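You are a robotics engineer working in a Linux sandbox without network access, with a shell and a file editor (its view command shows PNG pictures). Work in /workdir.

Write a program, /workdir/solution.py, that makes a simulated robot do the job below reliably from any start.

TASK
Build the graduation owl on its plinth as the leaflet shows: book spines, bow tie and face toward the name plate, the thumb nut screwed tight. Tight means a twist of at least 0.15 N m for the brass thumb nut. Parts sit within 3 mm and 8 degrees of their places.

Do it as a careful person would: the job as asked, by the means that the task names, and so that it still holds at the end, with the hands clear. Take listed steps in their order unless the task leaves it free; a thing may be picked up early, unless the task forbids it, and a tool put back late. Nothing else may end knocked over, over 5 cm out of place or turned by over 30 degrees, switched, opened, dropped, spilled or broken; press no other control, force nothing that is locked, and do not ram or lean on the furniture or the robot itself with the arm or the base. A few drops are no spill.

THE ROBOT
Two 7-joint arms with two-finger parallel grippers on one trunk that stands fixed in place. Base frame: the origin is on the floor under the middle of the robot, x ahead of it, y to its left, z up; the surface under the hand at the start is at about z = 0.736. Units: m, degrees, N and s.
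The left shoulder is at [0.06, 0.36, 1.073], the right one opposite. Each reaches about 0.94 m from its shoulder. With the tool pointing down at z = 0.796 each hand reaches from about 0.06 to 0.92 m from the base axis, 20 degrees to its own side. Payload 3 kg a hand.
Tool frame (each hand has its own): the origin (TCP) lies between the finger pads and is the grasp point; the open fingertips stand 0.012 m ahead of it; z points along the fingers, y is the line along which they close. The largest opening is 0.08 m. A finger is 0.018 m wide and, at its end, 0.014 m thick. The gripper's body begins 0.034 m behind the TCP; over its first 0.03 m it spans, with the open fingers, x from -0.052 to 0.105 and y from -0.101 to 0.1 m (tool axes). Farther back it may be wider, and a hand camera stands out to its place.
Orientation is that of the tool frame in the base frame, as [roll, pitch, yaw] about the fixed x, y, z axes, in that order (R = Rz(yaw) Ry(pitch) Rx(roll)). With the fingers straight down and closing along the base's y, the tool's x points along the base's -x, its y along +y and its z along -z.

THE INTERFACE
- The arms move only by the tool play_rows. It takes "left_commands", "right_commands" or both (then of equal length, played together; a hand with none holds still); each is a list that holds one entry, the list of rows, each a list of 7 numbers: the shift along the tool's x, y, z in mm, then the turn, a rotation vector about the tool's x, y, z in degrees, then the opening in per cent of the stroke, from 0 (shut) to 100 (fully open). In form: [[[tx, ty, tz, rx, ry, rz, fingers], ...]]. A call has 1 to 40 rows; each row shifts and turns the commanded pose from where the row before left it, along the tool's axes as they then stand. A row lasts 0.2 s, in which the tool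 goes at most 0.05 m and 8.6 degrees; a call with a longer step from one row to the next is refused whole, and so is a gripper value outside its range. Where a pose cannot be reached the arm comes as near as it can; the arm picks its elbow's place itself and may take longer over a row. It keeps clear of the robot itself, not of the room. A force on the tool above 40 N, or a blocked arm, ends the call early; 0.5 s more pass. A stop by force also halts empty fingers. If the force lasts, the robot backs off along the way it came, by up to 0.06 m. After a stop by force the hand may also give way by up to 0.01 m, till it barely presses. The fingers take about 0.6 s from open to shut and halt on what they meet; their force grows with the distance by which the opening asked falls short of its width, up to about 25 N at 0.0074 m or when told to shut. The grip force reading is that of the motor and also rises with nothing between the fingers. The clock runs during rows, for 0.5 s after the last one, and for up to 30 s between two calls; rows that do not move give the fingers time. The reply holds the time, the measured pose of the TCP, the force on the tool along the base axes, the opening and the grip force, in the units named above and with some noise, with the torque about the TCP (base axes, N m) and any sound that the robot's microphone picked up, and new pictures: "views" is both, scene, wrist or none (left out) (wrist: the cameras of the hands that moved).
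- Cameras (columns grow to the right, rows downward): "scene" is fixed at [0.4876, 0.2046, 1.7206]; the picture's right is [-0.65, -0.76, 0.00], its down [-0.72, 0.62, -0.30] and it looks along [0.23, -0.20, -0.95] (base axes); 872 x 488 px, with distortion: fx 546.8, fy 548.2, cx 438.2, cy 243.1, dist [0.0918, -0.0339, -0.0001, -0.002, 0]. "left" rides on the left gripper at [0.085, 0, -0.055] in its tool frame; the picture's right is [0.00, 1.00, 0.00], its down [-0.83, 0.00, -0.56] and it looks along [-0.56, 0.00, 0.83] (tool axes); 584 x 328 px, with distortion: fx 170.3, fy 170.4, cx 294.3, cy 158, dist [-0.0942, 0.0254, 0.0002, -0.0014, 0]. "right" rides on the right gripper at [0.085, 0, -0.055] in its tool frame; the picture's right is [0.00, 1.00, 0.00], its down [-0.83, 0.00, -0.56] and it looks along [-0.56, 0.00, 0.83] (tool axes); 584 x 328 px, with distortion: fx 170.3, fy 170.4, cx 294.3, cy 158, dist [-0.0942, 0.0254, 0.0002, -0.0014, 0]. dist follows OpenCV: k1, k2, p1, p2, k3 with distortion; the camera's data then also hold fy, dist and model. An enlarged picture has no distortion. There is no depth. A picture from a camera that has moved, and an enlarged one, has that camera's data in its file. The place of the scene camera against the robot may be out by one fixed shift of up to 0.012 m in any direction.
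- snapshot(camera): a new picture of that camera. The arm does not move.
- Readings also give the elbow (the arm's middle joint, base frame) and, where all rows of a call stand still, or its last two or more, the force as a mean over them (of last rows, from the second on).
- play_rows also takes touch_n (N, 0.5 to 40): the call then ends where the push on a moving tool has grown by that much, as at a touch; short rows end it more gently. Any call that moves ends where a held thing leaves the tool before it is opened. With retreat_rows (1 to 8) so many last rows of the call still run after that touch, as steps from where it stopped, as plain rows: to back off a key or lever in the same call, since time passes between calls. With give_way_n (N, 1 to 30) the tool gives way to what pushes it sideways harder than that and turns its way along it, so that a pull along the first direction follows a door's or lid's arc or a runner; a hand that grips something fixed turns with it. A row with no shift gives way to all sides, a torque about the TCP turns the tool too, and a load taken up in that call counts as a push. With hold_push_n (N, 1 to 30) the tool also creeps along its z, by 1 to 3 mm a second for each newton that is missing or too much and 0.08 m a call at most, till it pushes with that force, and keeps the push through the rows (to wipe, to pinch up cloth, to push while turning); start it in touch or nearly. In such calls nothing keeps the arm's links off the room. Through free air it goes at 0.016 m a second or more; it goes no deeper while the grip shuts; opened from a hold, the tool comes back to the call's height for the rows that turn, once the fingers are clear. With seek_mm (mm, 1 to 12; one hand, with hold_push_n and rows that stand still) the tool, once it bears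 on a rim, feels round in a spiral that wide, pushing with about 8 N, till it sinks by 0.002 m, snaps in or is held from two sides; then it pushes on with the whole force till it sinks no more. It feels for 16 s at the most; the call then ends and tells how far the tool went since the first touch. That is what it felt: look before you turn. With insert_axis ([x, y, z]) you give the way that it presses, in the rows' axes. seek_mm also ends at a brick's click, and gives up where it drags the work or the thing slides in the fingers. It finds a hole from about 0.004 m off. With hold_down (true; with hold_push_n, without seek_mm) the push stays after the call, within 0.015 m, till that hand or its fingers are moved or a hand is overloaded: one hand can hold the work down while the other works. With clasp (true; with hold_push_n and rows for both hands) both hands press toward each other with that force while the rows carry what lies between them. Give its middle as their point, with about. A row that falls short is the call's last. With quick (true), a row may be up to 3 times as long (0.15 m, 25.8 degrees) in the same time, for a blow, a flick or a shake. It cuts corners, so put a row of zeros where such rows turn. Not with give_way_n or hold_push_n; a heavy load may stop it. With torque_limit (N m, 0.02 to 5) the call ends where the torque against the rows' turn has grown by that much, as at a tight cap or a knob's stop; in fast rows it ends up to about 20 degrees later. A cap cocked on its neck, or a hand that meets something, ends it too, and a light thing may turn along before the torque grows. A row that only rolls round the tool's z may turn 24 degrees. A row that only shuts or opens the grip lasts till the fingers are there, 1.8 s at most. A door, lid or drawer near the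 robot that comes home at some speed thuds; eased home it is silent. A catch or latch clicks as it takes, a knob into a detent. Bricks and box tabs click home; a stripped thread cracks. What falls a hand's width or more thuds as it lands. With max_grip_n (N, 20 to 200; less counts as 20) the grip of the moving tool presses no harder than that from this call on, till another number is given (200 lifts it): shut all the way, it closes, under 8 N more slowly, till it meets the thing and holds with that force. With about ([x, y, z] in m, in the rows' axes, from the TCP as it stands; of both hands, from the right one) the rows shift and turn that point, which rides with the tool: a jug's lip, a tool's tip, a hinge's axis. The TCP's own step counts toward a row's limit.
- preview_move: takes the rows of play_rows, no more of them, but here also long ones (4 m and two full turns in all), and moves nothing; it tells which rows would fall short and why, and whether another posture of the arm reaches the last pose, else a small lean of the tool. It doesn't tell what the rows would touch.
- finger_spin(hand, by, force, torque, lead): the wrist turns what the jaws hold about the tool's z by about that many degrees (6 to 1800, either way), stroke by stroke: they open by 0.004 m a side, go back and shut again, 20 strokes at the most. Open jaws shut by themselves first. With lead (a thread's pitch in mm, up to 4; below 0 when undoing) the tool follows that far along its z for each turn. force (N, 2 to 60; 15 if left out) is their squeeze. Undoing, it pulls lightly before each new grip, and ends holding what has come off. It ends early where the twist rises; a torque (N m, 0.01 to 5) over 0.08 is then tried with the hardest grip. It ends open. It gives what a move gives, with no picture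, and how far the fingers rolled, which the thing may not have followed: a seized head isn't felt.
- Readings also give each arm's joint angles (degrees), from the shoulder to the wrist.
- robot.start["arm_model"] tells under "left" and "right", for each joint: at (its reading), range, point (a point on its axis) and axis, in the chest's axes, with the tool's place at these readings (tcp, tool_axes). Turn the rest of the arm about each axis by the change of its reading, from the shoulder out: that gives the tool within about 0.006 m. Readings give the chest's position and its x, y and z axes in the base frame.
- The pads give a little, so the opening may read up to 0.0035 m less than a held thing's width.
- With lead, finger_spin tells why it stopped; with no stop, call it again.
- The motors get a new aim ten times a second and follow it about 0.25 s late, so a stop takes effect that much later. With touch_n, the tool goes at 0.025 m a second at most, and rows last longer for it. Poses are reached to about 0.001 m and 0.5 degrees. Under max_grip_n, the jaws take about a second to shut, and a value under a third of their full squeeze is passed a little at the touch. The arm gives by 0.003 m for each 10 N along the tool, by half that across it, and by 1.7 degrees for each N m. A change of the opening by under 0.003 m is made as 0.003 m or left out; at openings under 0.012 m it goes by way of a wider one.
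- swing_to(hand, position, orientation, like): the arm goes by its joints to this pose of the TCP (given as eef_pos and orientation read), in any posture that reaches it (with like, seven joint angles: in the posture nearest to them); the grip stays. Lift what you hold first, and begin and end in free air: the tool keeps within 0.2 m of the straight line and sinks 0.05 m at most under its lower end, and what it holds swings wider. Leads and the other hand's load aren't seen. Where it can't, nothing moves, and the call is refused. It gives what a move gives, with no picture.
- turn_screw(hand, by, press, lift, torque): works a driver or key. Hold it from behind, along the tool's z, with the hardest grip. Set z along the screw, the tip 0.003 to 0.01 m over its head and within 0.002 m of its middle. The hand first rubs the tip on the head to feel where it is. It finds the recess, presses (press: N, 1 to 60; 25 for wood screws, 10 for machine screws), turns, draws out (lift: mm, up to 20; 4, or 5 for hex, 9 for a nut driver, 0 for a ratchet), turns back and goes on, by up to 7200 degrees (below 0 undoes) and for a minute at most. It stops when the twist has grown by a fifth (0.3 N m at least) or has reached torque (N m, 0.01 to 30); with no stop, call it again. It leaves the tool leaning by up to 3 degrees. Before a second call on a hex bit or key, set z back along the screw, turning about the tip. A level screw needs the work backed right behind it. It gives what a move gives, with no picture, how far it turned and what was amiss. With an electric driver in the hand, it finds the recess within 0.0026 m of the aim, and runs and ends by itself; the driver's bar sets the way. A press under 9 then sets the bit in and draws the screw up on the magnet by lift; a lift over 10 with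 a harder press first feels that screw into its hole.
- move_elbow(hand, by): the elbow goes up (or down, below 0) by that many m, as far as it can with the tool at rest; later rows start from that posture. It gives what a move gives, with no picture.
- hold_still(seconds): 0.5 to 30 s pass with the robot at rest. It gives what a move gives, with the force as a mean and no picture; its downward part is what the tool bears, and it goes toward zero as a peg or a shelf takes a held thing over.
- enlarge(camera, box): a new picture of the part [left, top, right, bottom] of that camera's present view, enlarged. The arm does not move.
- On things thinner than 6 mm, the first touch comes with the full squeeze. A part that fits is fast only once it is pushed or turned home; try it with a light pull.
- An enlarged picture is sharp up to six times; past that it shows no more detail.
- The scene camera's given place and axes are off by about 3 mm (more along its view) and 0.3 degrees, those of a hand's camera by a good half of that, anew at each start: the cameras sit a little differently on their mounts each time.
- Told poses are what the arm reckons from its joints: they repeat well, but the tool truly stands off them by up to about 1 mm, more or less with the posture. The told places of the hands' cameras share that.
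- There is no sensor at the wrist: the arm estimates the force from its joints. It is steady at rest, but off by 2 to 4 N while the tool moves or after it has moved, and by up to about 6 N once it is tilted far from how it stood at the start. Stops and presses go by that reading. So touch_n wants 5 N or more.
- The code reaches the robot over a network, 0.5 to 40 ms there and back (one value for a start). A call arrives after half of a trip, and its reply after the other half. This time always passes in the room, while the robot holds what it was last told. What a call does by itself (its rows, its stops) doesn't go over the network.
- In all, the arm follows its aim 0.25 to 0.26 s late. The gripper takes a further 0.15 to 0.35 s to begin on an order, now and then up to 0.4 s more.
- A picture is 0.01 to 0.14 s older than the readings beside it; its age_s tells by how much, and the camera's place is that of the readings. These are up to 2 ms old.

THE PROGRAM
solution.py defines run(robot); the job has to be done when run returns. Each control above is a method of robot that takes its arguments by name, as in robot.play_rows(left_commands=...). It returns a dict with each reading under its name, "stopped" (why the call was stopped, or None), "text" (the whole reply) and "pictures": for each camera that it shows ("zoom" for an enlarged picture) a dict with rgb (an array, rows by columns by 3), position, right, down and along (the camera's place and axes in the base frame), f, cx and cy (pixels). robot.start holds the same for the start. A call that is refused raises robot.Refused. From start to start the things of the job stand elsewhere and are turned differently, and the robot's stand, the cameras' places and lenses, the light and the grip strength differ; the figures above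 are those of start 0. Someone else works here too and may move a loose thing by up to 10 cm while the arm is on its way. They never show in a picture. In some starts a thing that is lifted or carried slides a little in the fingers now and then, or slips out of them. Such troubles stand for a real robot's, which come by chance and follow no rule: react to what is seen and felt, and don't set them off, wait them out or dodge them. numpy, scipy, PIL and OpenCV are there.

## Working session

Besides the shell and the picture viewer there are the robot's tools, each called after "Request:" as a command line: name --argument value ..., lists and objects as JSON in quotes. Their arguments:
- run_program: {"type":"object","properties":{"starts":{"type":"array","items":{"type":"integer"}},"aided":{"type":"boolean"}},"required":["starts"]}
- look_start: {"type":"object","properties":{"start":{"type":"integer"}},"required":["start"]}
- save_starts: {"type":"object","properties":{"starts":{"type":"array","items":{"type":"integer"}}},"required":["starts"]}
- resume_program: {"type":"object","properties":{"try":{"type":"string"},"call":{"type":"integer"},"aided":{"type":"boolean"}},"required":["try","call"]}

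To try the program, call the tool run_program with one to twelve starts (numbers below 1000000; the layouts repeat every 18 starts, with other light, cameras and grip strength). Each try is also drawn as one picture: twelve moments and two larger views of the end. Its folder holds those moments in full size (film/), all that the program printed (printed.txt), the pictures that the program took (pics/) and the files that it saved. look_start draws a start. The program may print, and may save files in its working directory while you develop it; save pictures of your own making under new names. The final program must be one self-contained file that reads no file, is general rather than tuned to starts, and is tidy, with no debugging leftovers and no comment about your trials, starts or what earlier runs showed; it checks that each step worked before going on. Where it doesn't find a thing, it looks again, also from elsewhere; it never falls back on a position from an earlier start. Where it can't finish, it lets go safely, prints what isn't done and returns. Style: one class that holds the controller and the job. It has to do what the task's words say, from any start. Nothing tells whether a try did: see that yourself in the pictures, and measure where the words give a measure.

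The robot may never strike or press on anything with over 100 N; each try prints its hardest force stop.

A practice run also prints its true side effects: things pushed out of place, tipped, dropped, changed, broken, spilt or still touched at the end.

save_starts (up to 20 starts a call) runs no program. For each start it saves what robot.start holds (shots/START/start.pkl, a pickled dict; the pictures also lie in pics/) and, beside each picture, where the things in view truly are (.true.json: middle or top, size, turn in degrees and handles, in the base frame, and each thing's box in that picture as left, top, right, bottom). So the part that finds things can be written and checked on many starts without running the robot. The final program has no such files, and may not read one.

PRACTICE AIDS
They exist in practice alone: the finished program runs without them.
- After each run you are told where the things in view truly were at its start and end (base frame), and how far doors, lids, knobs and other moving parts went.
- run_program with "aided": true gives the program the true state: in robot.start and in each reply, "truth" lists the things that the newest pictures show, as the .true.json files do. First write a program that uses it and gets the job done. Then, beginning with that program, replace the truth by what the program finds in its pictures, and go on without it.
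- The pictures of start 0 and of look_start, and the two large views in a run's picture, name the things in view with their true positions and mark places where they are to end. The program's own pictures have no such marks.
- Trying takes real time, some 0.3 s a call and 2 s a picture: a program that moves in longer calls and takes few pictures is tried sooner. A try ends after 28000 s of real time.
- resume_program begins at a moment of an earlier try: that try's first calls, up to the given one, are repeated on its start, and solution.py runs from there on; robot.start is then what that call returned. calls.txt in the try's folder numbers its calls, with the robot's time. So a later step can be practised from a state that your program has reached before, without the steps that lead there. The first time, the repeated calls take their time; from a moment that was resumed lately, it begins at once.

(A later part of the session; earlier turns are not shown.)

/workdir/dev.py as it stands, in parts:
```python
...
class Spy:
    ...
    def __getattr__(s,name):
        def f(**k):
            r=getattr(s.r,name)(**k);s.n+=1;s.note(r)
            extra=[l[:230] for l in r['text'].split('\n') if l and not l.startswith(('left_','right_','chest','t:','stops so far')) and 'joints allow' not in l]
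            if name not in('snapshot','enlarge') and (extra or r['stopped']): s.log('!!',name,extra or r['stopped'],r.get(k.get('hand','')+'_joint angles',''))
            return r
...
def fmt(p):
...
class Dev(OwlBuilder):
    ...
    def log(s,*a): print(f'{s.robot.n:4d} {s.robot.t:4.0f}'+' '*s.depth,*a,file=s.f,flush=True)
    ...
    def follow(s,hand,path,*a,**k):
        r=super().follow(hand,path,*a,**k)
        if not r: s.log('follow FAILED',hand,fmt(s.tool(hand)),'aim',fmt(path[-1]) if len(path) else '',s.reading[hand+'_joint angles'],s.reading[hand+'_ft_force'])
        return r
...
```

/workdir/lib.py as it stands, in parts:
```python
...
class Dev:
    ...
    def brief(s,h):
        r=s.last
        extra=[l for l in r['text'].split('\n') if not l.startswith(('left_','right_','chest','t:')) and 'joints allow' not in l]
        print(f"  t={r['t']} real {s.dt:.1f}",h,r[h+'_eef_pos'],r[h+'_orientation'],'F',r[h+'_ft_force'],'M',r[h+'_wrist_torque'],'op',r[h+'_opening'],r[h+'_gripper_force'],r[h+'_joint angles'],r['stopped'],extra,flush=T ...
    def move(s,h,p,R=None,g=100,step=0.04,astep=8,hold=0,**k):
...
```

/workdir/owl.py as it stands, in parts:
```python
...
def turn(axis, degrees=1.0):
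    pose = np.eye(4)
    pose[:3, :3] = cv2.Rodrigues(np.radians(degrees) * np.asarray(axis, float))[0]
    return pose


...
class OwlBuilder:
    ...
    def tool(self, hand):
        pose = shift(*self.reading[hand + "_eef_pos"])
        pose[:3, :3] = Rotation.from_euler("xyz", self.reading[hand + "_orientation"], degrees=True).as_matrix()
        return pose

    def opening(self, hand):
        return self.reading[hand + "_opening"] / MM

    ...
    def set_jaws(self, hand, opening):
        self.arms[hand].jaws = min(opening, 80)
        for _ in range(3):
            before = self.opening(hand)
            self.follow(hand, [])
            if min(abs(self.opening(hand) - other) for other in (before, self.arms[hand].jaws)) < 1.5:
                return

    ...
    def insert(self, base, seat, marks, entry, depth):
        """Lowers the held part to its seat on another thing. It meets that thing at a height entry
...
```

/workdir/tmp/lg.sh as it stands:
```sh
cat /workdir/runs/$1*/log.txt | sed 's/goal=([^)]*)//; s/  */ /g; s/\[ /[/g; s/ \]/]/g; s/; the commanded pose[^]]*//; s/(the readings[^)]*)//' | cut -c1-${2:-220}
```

View /workdir/runs/015_start9/film.png

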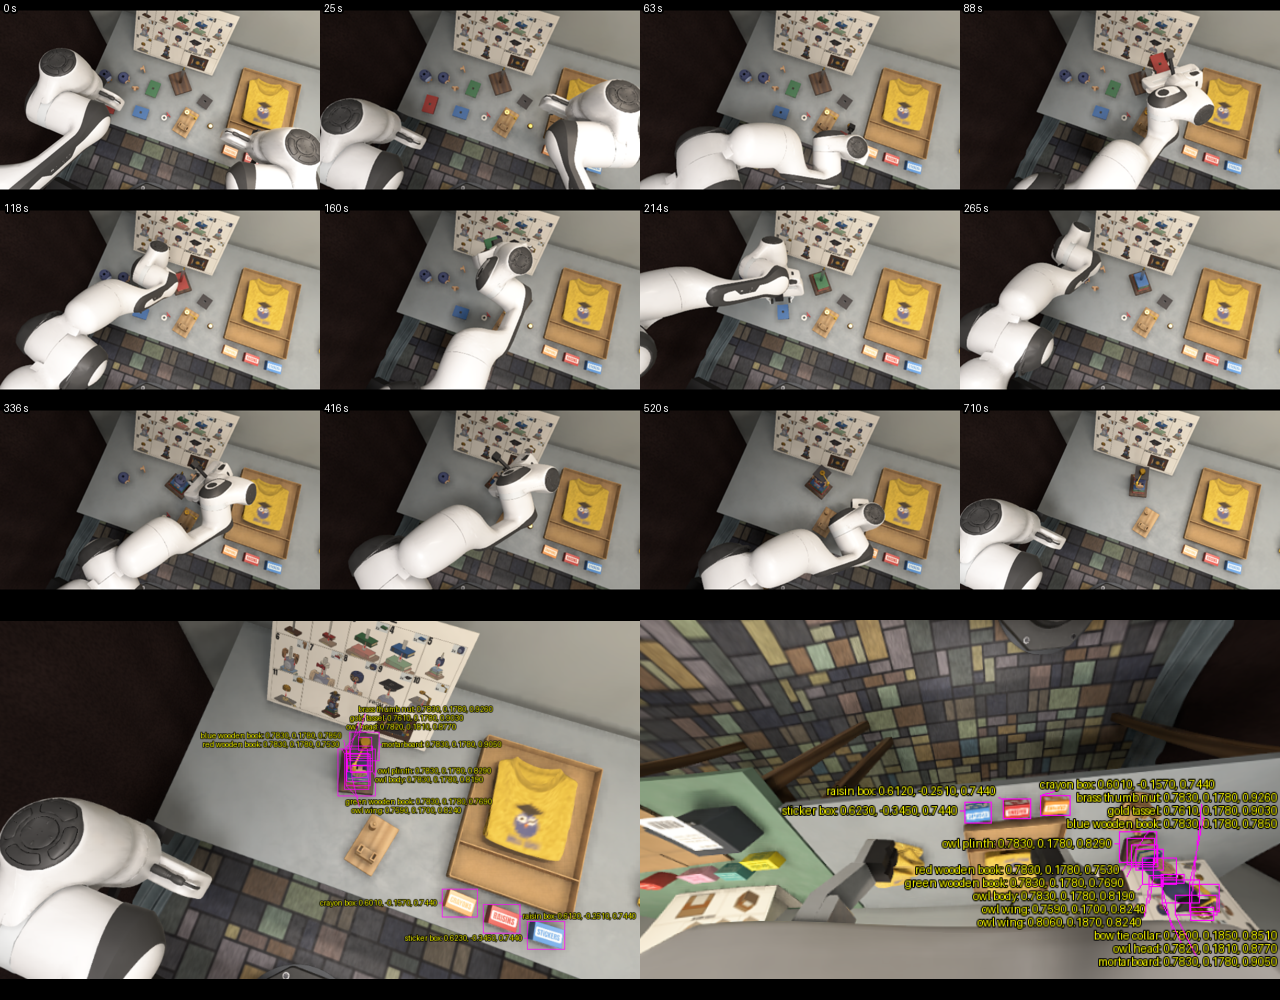

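View /workdir/tmp/a.jpg

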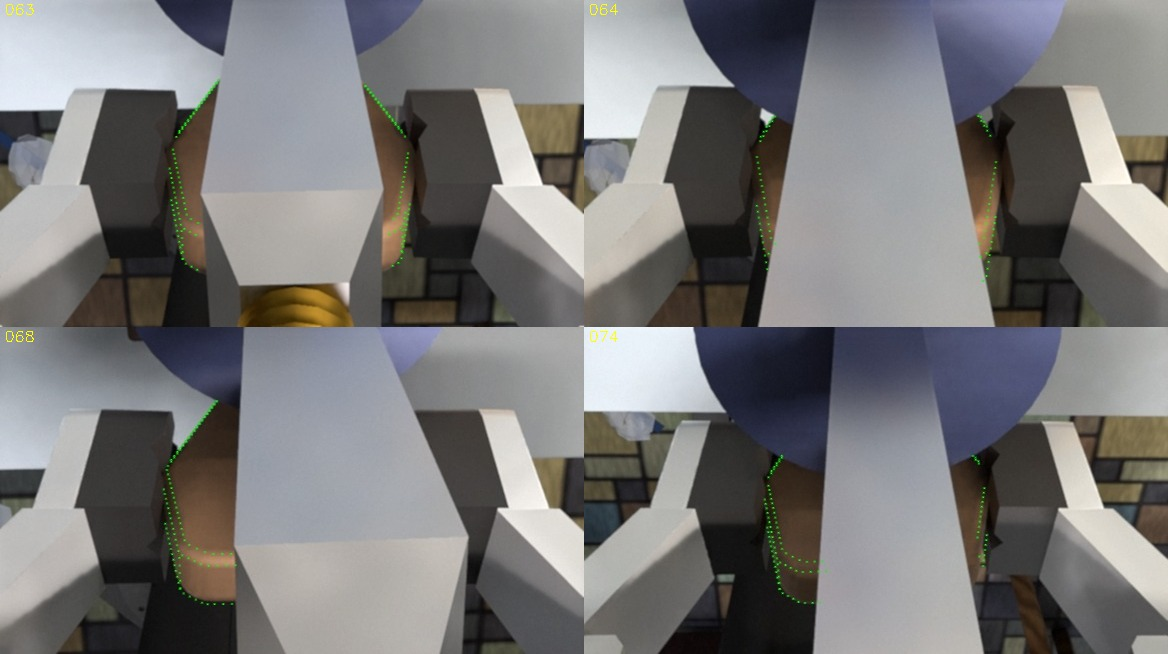

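```bash
cd /workdir && sed -n 410,418p runs/015_start9/calls.txt; sh tmp/lg.sh 015_start11 200 | grep -B2 -A1 "left the tool" | grep -v RAISED; sh tmp/lg.sh 015_start11 200 | grep -E "measure (green|blue)"; cat > solution.py <<'EOF'
import sys; sys.path.insert(0,'/workdir')
import dev
from dev import *
def job(d):
    h='left'
    def rep(w):
        r=d.reading;d.robot.snapshot(camera='scene');T=d.robot.truth
        d.log(w,fmt(d.tool(h)),'F',r[h+'_ft_force'],'M',r[h+'_wrist_torque'],'op',r[h+'_opening'],[(n,T[n][0]['centre'],T[n][0]['yaw']) for n in('plinth','tassel','nut') if n in T],round(time.time()-d.t0))
    rep('start')
    d.reading=d.robot.finger_spin(hand=h,by=1080,force=15,torque=0.06,lead=1);rep('spin')
    d.arms[h].aim=d.tool(h);d.arms[h].jaws=d.opening(h)
    q7=d.reading[h+'_joint angles'][6]
    d.follow(h,[d.tool(h)@turn(Z,-20)]);rep('back');d.log(q7,d.reading[h+'_joint angles'][6])
    d.follow(h,[d.tool(h)@turn(Z,5)]);rep('forth')
    d.set_jaws(h,0);rep('shut')
    d.follow(h,[],hold_push_n=10);d.follow(h,[],hold_push_n=10);rep('push')
    for i in range(8):
        d.reading=d.robot.play_rows(left_commands=[[[0,0,0,0,0,2,0]]*5+[[0,0,0,0,0,0,0]]*2],hold_push_n=10,torque_limit=0.3);rep('turn')
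        if d.reading['stopped'] or abs(d.reading[h+'_wrist_torque'][2])>.33: break
    d.reading=d.robot.play_rows(left_commands=[[[0,0,0,0,0,0,45]]*2]);rep('open')
def run(robot): dev.run(robot,job,'/workdir/runs/015_start9/state391.pkl')
EOF
(for i in $(seq 1 12); do sleep 20; top -bn1 | head -10 | tail -4 | cut -c40-; done > tmp/top.txt 2>&1 &)
```

```text
410 536.7 s enlarge
411 538.0 s play_rows
412 539.2 s play_rows
413 600.3 s finger_spin
414 600.3 s enlarge
415 660.0 s finger_spin
416 660.0 s enlarge
417 704.6 s finger_spin
418 704.6 s enlarge
 90 110 plan green book -> cost=10.51 hand=left grip=grip(z[-0.3 -0. -0.9] x[-0.9 -0. 0.3] at[31.8 -0.1 17.3]) last=False 1s
 90 110 PUT_DOWN (632.5,235.0,747.2 y90.0 t0.0)
 91 113 !! play_rows ['stopped in row 9 (left hand): the held thing left the tool] 
 91 113 follow FAILED left (641.7,242.2,788.7 y-161.5 t169.6) aim (632.6,266.8,778.5 y-90.0 t159.9) [32.9, 39.9, -23.4, 107.6, 26.3, 47.8, 11.7] [-2.2, -1.0, 2.7]
 91 113 RECOVER
--
 240 281 plan blue book -> cost=1.48 hand=left grip=grip(z[-0.5 0. -0.8] x[0.8 0. -0.5] at[30.9 -0.2 17.4]) last=True 0s
 240 281 MOUNT (641.7,-79.4,792.4 y178.3 t0.2)
 241 283 !! play_rows ['stopped in row 8 (left hand): the held thing left the tool] 
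 241 283 follow FAILED left (658.7,129.5,881.4 y125.8 t156.7) aim (695.8,-78.3,991.0 y178.3 t148.0) [36.8, 27.0, -16.0, 116.8, 51.0, 25.4, -75.2] [-2.4, -1.6, 0.4]
 241 283 RECOVER
 83 100 measure green book #10 q1.98 (621.3,241.5,747.1 y-30.4 t0.1) moved [0.7 0.4 -0.4 0.1 -0. -0.] err[-0.7 0.5 0.1 y-0 T0]
 85 103 measure green book #11 q1.93 (621.3,241.7,747.2 y-30.4 t0.2) moved [-0. 0.2 0. 0.2 -0.1 -0.] err[-0.7 0.6 0.2 y-0 T0]
 174 174 measure green book #16 q1.79 (618.8,239.6,746.7 y-5.7 t0.1) moved [1.8 0.2 -0.5 0.1 -0.1 0.1] err[0.8 0.6 -0.3 y0 T0]
 176 177 measure green book #17 q1.82 (618.9,239.6,746.7 y-5.7 t0.2) moved [0. -0. 0. 0.1 0. -0.1] err[0.9 0.6 -0.3 y0 T0]
 190 198 measure green book #20 q1.92 (660.5,75.9,746.3 y90.0 t0.0) moved [0.5 0.9 -0.4 0. -0. -0.] err[0.5 0.9 -0.7 y-0 T0]
 192 200 measure green book #21 q1.84 (660.4,76.2,746.6 y90.0 t0.1) moved [-0.2 0.3 0.3 0.1 0.1 -0.] err[0.4 1.2 -0.4 y-0 T0]
 213 230 measure green book #27 q1.69 (641.9,-78.7,776.2 y179.0 t0.1) moved [0.2 0.7 -0.2 -0.1 -0.2 0.7] err[-0.1 0.3 -0.8 y0 T0]
 216 239 measure blue book #28 q1.94 (901.6,217.6,747.2 y-173.9 t0.1) moved [3.1 1.5 0.5 -0.1 0. -0.1] err[0.6 0.6 0.2 y0 T0]
 218 241 measure blue book #29 q1.92 (901.6,217.5,747.2 y-173.9 t0.2) moved [-0. -0.1 0. -0.1 0.1 -0.] err[0.6 0.6 0.2 y0 T0]
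 233 271 measure blue book #32 q1.86 (635.5,235.9,746.2 y89.9 t0.0) moved [0.5 0.9 -1. -0. 0. -0.1] err[0.5 0.9 -0.8 y-0 T0]
 235 274 measure blue book #33 q1.63 (635.1,236.0,746.3 y89.8 t0.2) moved [-0.4 0.1 0.1 0.1 0.2 -0.1] err[0.2 1.0 -0.7 y-0 T0]
 290 320 measure blue book #36 q1.57 (665.0,153.7,746.7 y90.2 t0.1) moved [1.6 1.3 0.4 0.1 0. -0.] err[0.0 0.7 -0.3 y0 T0]
 292 323 measure blue book #37 q1.60 (665.0,153.6,746.6 y90.2 t0.1) moved [0. -0. -0.1 -0.1 0.1 0.] err[0.0 0.6 -0.4 y0 T0]
 306 342 measure blue book #40 q1.86 (660.7,74.9,746.3 y89.8 t0.0) moved [0.7 -0.1 -0.4 -0. 0. -0.2] err[0.7 0.9 -0.7 y-0 T0]
 308 344 measure blue book #41 q1.71 (660.5,75.0,746.4 y89.7 t0.1) moved [-0.2 0.1 0.1 0.1 0.1 -0.] err[0.5 1.0 -0.6 y-0 T0]
 329 374 measure blue book #47 q1.77 (641.5,-79.1,792.4 y178.7 t0.1) moved [0.4 -0.5 0.1 -0. -0.1 -0.1] err[-0.5 -0.1 -0.6 y-0 T0]
```

Request:
resume_program --try "015_start9" --call 415 --aided true

```text
start 9: the program ran to its end; ended at 739 s after 27 calls; force stops 0; side effects: none; picture: runs/016_start9/film.png
truly, at the start (base frame, m): owl plinth middle [0.8, 0.178, 0.829], turned -136.0 degrees; red wooden book middle [0.554, 0.433, 0.739], turned 12.0 degrees; green wooden book middle [0.713, 0.283, 0.739], turned -176.0 degrees; blue wooden book middle [0.582, 0.283, 0.739], turned -82.0 degrees; owl body middle [0.666, 0.517, 0.757], turned -21.0 degrees; owl wing middle [0.669, 0.356, 0.754], turned 24.0 degrees; owl wing middle [0.774, 0.37, 0.754], turned -49.0 degrees; bow tie collar middle [0.616, 0.169, 0.737], turned 61.0 degrees; owl head middle [0.697, 0.432, 0.751], turned -3.0 degrees; mortarboard middle [0.763, 0.032, 0.739], turned 169.0 degrees; gold tassel middle [0.669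, 0.067, 0.767], turned -96.0 degrees; brass thumb nut middle [0.669, -0.037, 0.738], turned -47.0 degrees; crayon box middle [0.601, -0.157, 0.744], turned -86.0 degrees; raisin box middle [0.612, -0.251, 0.744], turned -83.0 degrees; wing stand middle [0.635, 0.072, 0.76], turned -96.0 degrees; sticker box middle [0.623, -0.345, 0.744], turned -80.0 degrees
truly, at the end (base frame, m): owl plinth middle [0.785, 0.177, 0.829], turned -110.0 degrees; red wooden book middle [0.785, 0.177, 0.753], turned -111.0 degrees; green wooden book middle [0.785, 0.177, 0.769], turned -111.0 degrees; blue wooden book middle [0.785, 0.177, 0.785], turned -110.0 degrees; owl body middle [0.785, 0.177, 0.819], turned -111.0 degrees; owl wing middle [0.776, 0.153, 0.824], turned -111.0 degrees; owl wing middle [0.794, 0.2, 0.824], turned 69.0 degrees; bow tie collar middle [0.778, 0.18, 0.851], turned -110.0 degrees; owl head middle [0.782, 0.178, 0.877], turned -111.0 degrees; mortarboard middle [0.785, 0.177, 0.905], turned 159.0 degrees; gold tassel middle [0.771, 0.161, 0.903], turned -131.0 degrees; brass thumb nut middle [0.785, 0.177, 0.926], turned -160.0 degrees; owl leaflet middle [0.975, 0.27, 0.863], turned -83.0 degrees; wing stand middle [0.636, 0.072, 0.76], turned -97.0 degrees; sticker box middle [0.623, -0.345, 0.744], turned -80.0 degrees; raisin box middle [0.612, -0.251, 0.744], turned -83.0 degrees
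```

```bash
cd /workdir; sh tmp/lg.sh 016 300; head -12 tmp/top.txt
```

```text
 1 660 start (784.8,178.2,937.2 y-35.0 t179.2) F [0.3, 0.1, 0.4] M [0.02, 0.0, -0.22] op 0.0359 [('plinth', [0.784, 0.178, 0.829], -110.0), ('tassel', [0.771, 0.161, 0.903], -130.0), ('nut', [0.784, 0.178, 0.927], 167.0)] 1
 2 719 !! finger_spin ['fingers rolled: 293.0', 'strokes: 7', 'stopped: the twist at the wrist rose to the torque asked for'] [24.9, 44.6, -15.4, 73.6, 11.8, 62.5, 95.8]
 3 719 spin (784.8,177.2,936.0 y-92.7 t179.2) F [0.9, 1.6, 0.3] M [-0.15, 0.08, -0.08] op 0.0361 [('plinth', [0.784, 0.177, 0.829], -110.0), ('tassel', [0.77, 0.161, 0.903], -131.0), ('nut', [0.784, 0.177, 0.926], -129.0)] 107
 5 720 back (784.8,177.3,935.8 y-73.0 t179.2) F [1.9, 1.6, 0.6] M [-0.14, 0.14, -0.15] op 0.0361 [('plinth', [0.784, 0.177, 0.829], -110.0), ('tassel', [0.77, 0.161, 0.903], -131.0), ('nut', [0.784, 0.177, 0.926], -129.0)] 109
 5 720 95.8 114.3
 7 722 forth (784.8,177.2,935.8 y-77.9 t179.2) F [0.8, 1.0, 0.2] M [-0.06, -0.03, -0.03] op 0.0361 [('plinth', [0.784, 0.177, 0.829], -110.0), ('tassel', [0.77, 0.161, 0.903], -131.0), ('nut', [0.784, 0.177, 0.926], -129.0)] 110
 10 724 shut (784.8,177.1,935.8 y-77.9 t179.2) F [1.2, 0.9, 0.4] M [-0.05, -0.01, -0.04] op 0.0242 [('plinth', [0.784, 0.177, 0.829], -110.0), ('tassel', [0.77, 0.161, 0.903], -131.0), ('nut', [0.784, 0.177, 0.926], -129.0)] 114
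 13 726 push (785.0,177.1,935.7 y-77.9 t179.1) F [-2.6, 2.1, 11.2] M [-0.05, 0.11, -0.01] op 0.0242 [('plinth', [0.784, 0.177, 0.829], -110.0), ('tassel', [0.771, 0.161, 0.903], -131.0), ('nut', [0.785, 0.177, 0.926], -129.0)] 121
 15 728 turn (785.1,177.0,935.6 y-87.9 t179.0) F [-1.4, 2.4, 9.8] M [-0.17, 0.14, 0.0] op 0.0242 [('plinth', [0.785, 0.177, 0.829], -110.0), ('tassel', [0.771, 0.161, 0.903], -131.0), ('nut', [0.785, 0.177, 0.926], -139.0)] 129
 17 730 turn (785.2,177.0,935.6 y-97.9 t179.0) F [-1.9, 1.7, 10.1] M [-0.01, 0.21, -0.03] op 0.0242 [('plinth', [0.785, 0.177, 0.829], -110.0), ('tassel', [0.771, 0.161, 0.903], -131.0), ('nut', [0.785, 0.177, 0.926], -149.0)] 136
 19 731 turn (785.3,176.9,934.6 y-107.8 t178.8) F [-0.5, 1.6, 9.8] M [-0.06, 0.19, -0.06] op 0.0244 [('plinth', [0.785, 0.177, 0.829], -111.0), ('tassel', [0.771, 0.161, 0.903], -131.0), ('nut', [0.785, 0.177, 0.926], -153.0)] 143
 21 733 turn (785.2,177.0,933.2 y-118.0 t179.1) F [-1.5, 1.5, 10.7] M [0.04, 0.09, -0.12] op 0.0241 [('plinth', [0.785, 0.177, 0.829], -111.0), ('tassel', [0.771, 0.161, 0.903], -131.0), ('nut', [0.785, 0.177, 0.926], -153.0)] 149
 23 735 turn (785.4,177.1,931.8 y-128.3 t179.0) F [1.4, 0.1, 8.9] M [0.08, 0.12, -0.17] op 0.0229 [('plinth', [0.785, 0.177, 0.829], -111.0), ('tassel', [0.771, 0.161, 0.903], -131.0), ('nut', [0.785, 0.177, 0.926], -153.0)] 156
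 24 738 !! play_rows ['stopped in row 6 (left hand): the torque grew by the amount asked] 
 25 738 turn (785.6,177.2,931.5 y-137.1 t179.1) F [1.0, 0.4, 0.7] M [0.01, 0.06, -0.22] op 0.0227 [('plinth', [0.785, 0.177, 0.829], -110.0), ('tassel', [0.771, 0.161, 0.903], -131.0), ('nut', [0.785, 0.177, 0.926], -160.0)] 166
 27 739 open (785.6,177.2,931.5 y-136.6 t179.1) F [0.8, 0.0, 1.1] M [0.06, 0.0, -0.07] op 0.0357 [('plinth', [0.785, 0.177, 0.829], -110.0), ('tassel', [0.771, 0.161, 0.903], -131.0), ('nut', [0.785, 0.177, 0.926], -160.0)] 168
 27 739 END real 168 built 10
  SHR S  %CPU  %MEM     TIME+ COMMAND
10052 S   0.0   0.3   0:16.29 process_a+
    0 S   0.0   0.0   0:00.00 kthreadd
    0 S   0.0   0.0   0:00.00 pool_work+
  SHR S  %CPU  %MEM     TIME+ COMMAND
10052 S   0.0   0.3   0:16.33 process_a+
    0 S   0.0   0.0   0:00.00 kthreadd
    0 S   0.0   0.0   0:00.00 pool_work+
  SHR S  %CPU  %MEM     TIME+ COMMAND
10052 S   0.0   0.3   0:16.38 process_a+
    0 S   0.0   0.0   0:00.00 kthreadd
    0 S   0.0   0.0   0:00.00 pool_work+
```

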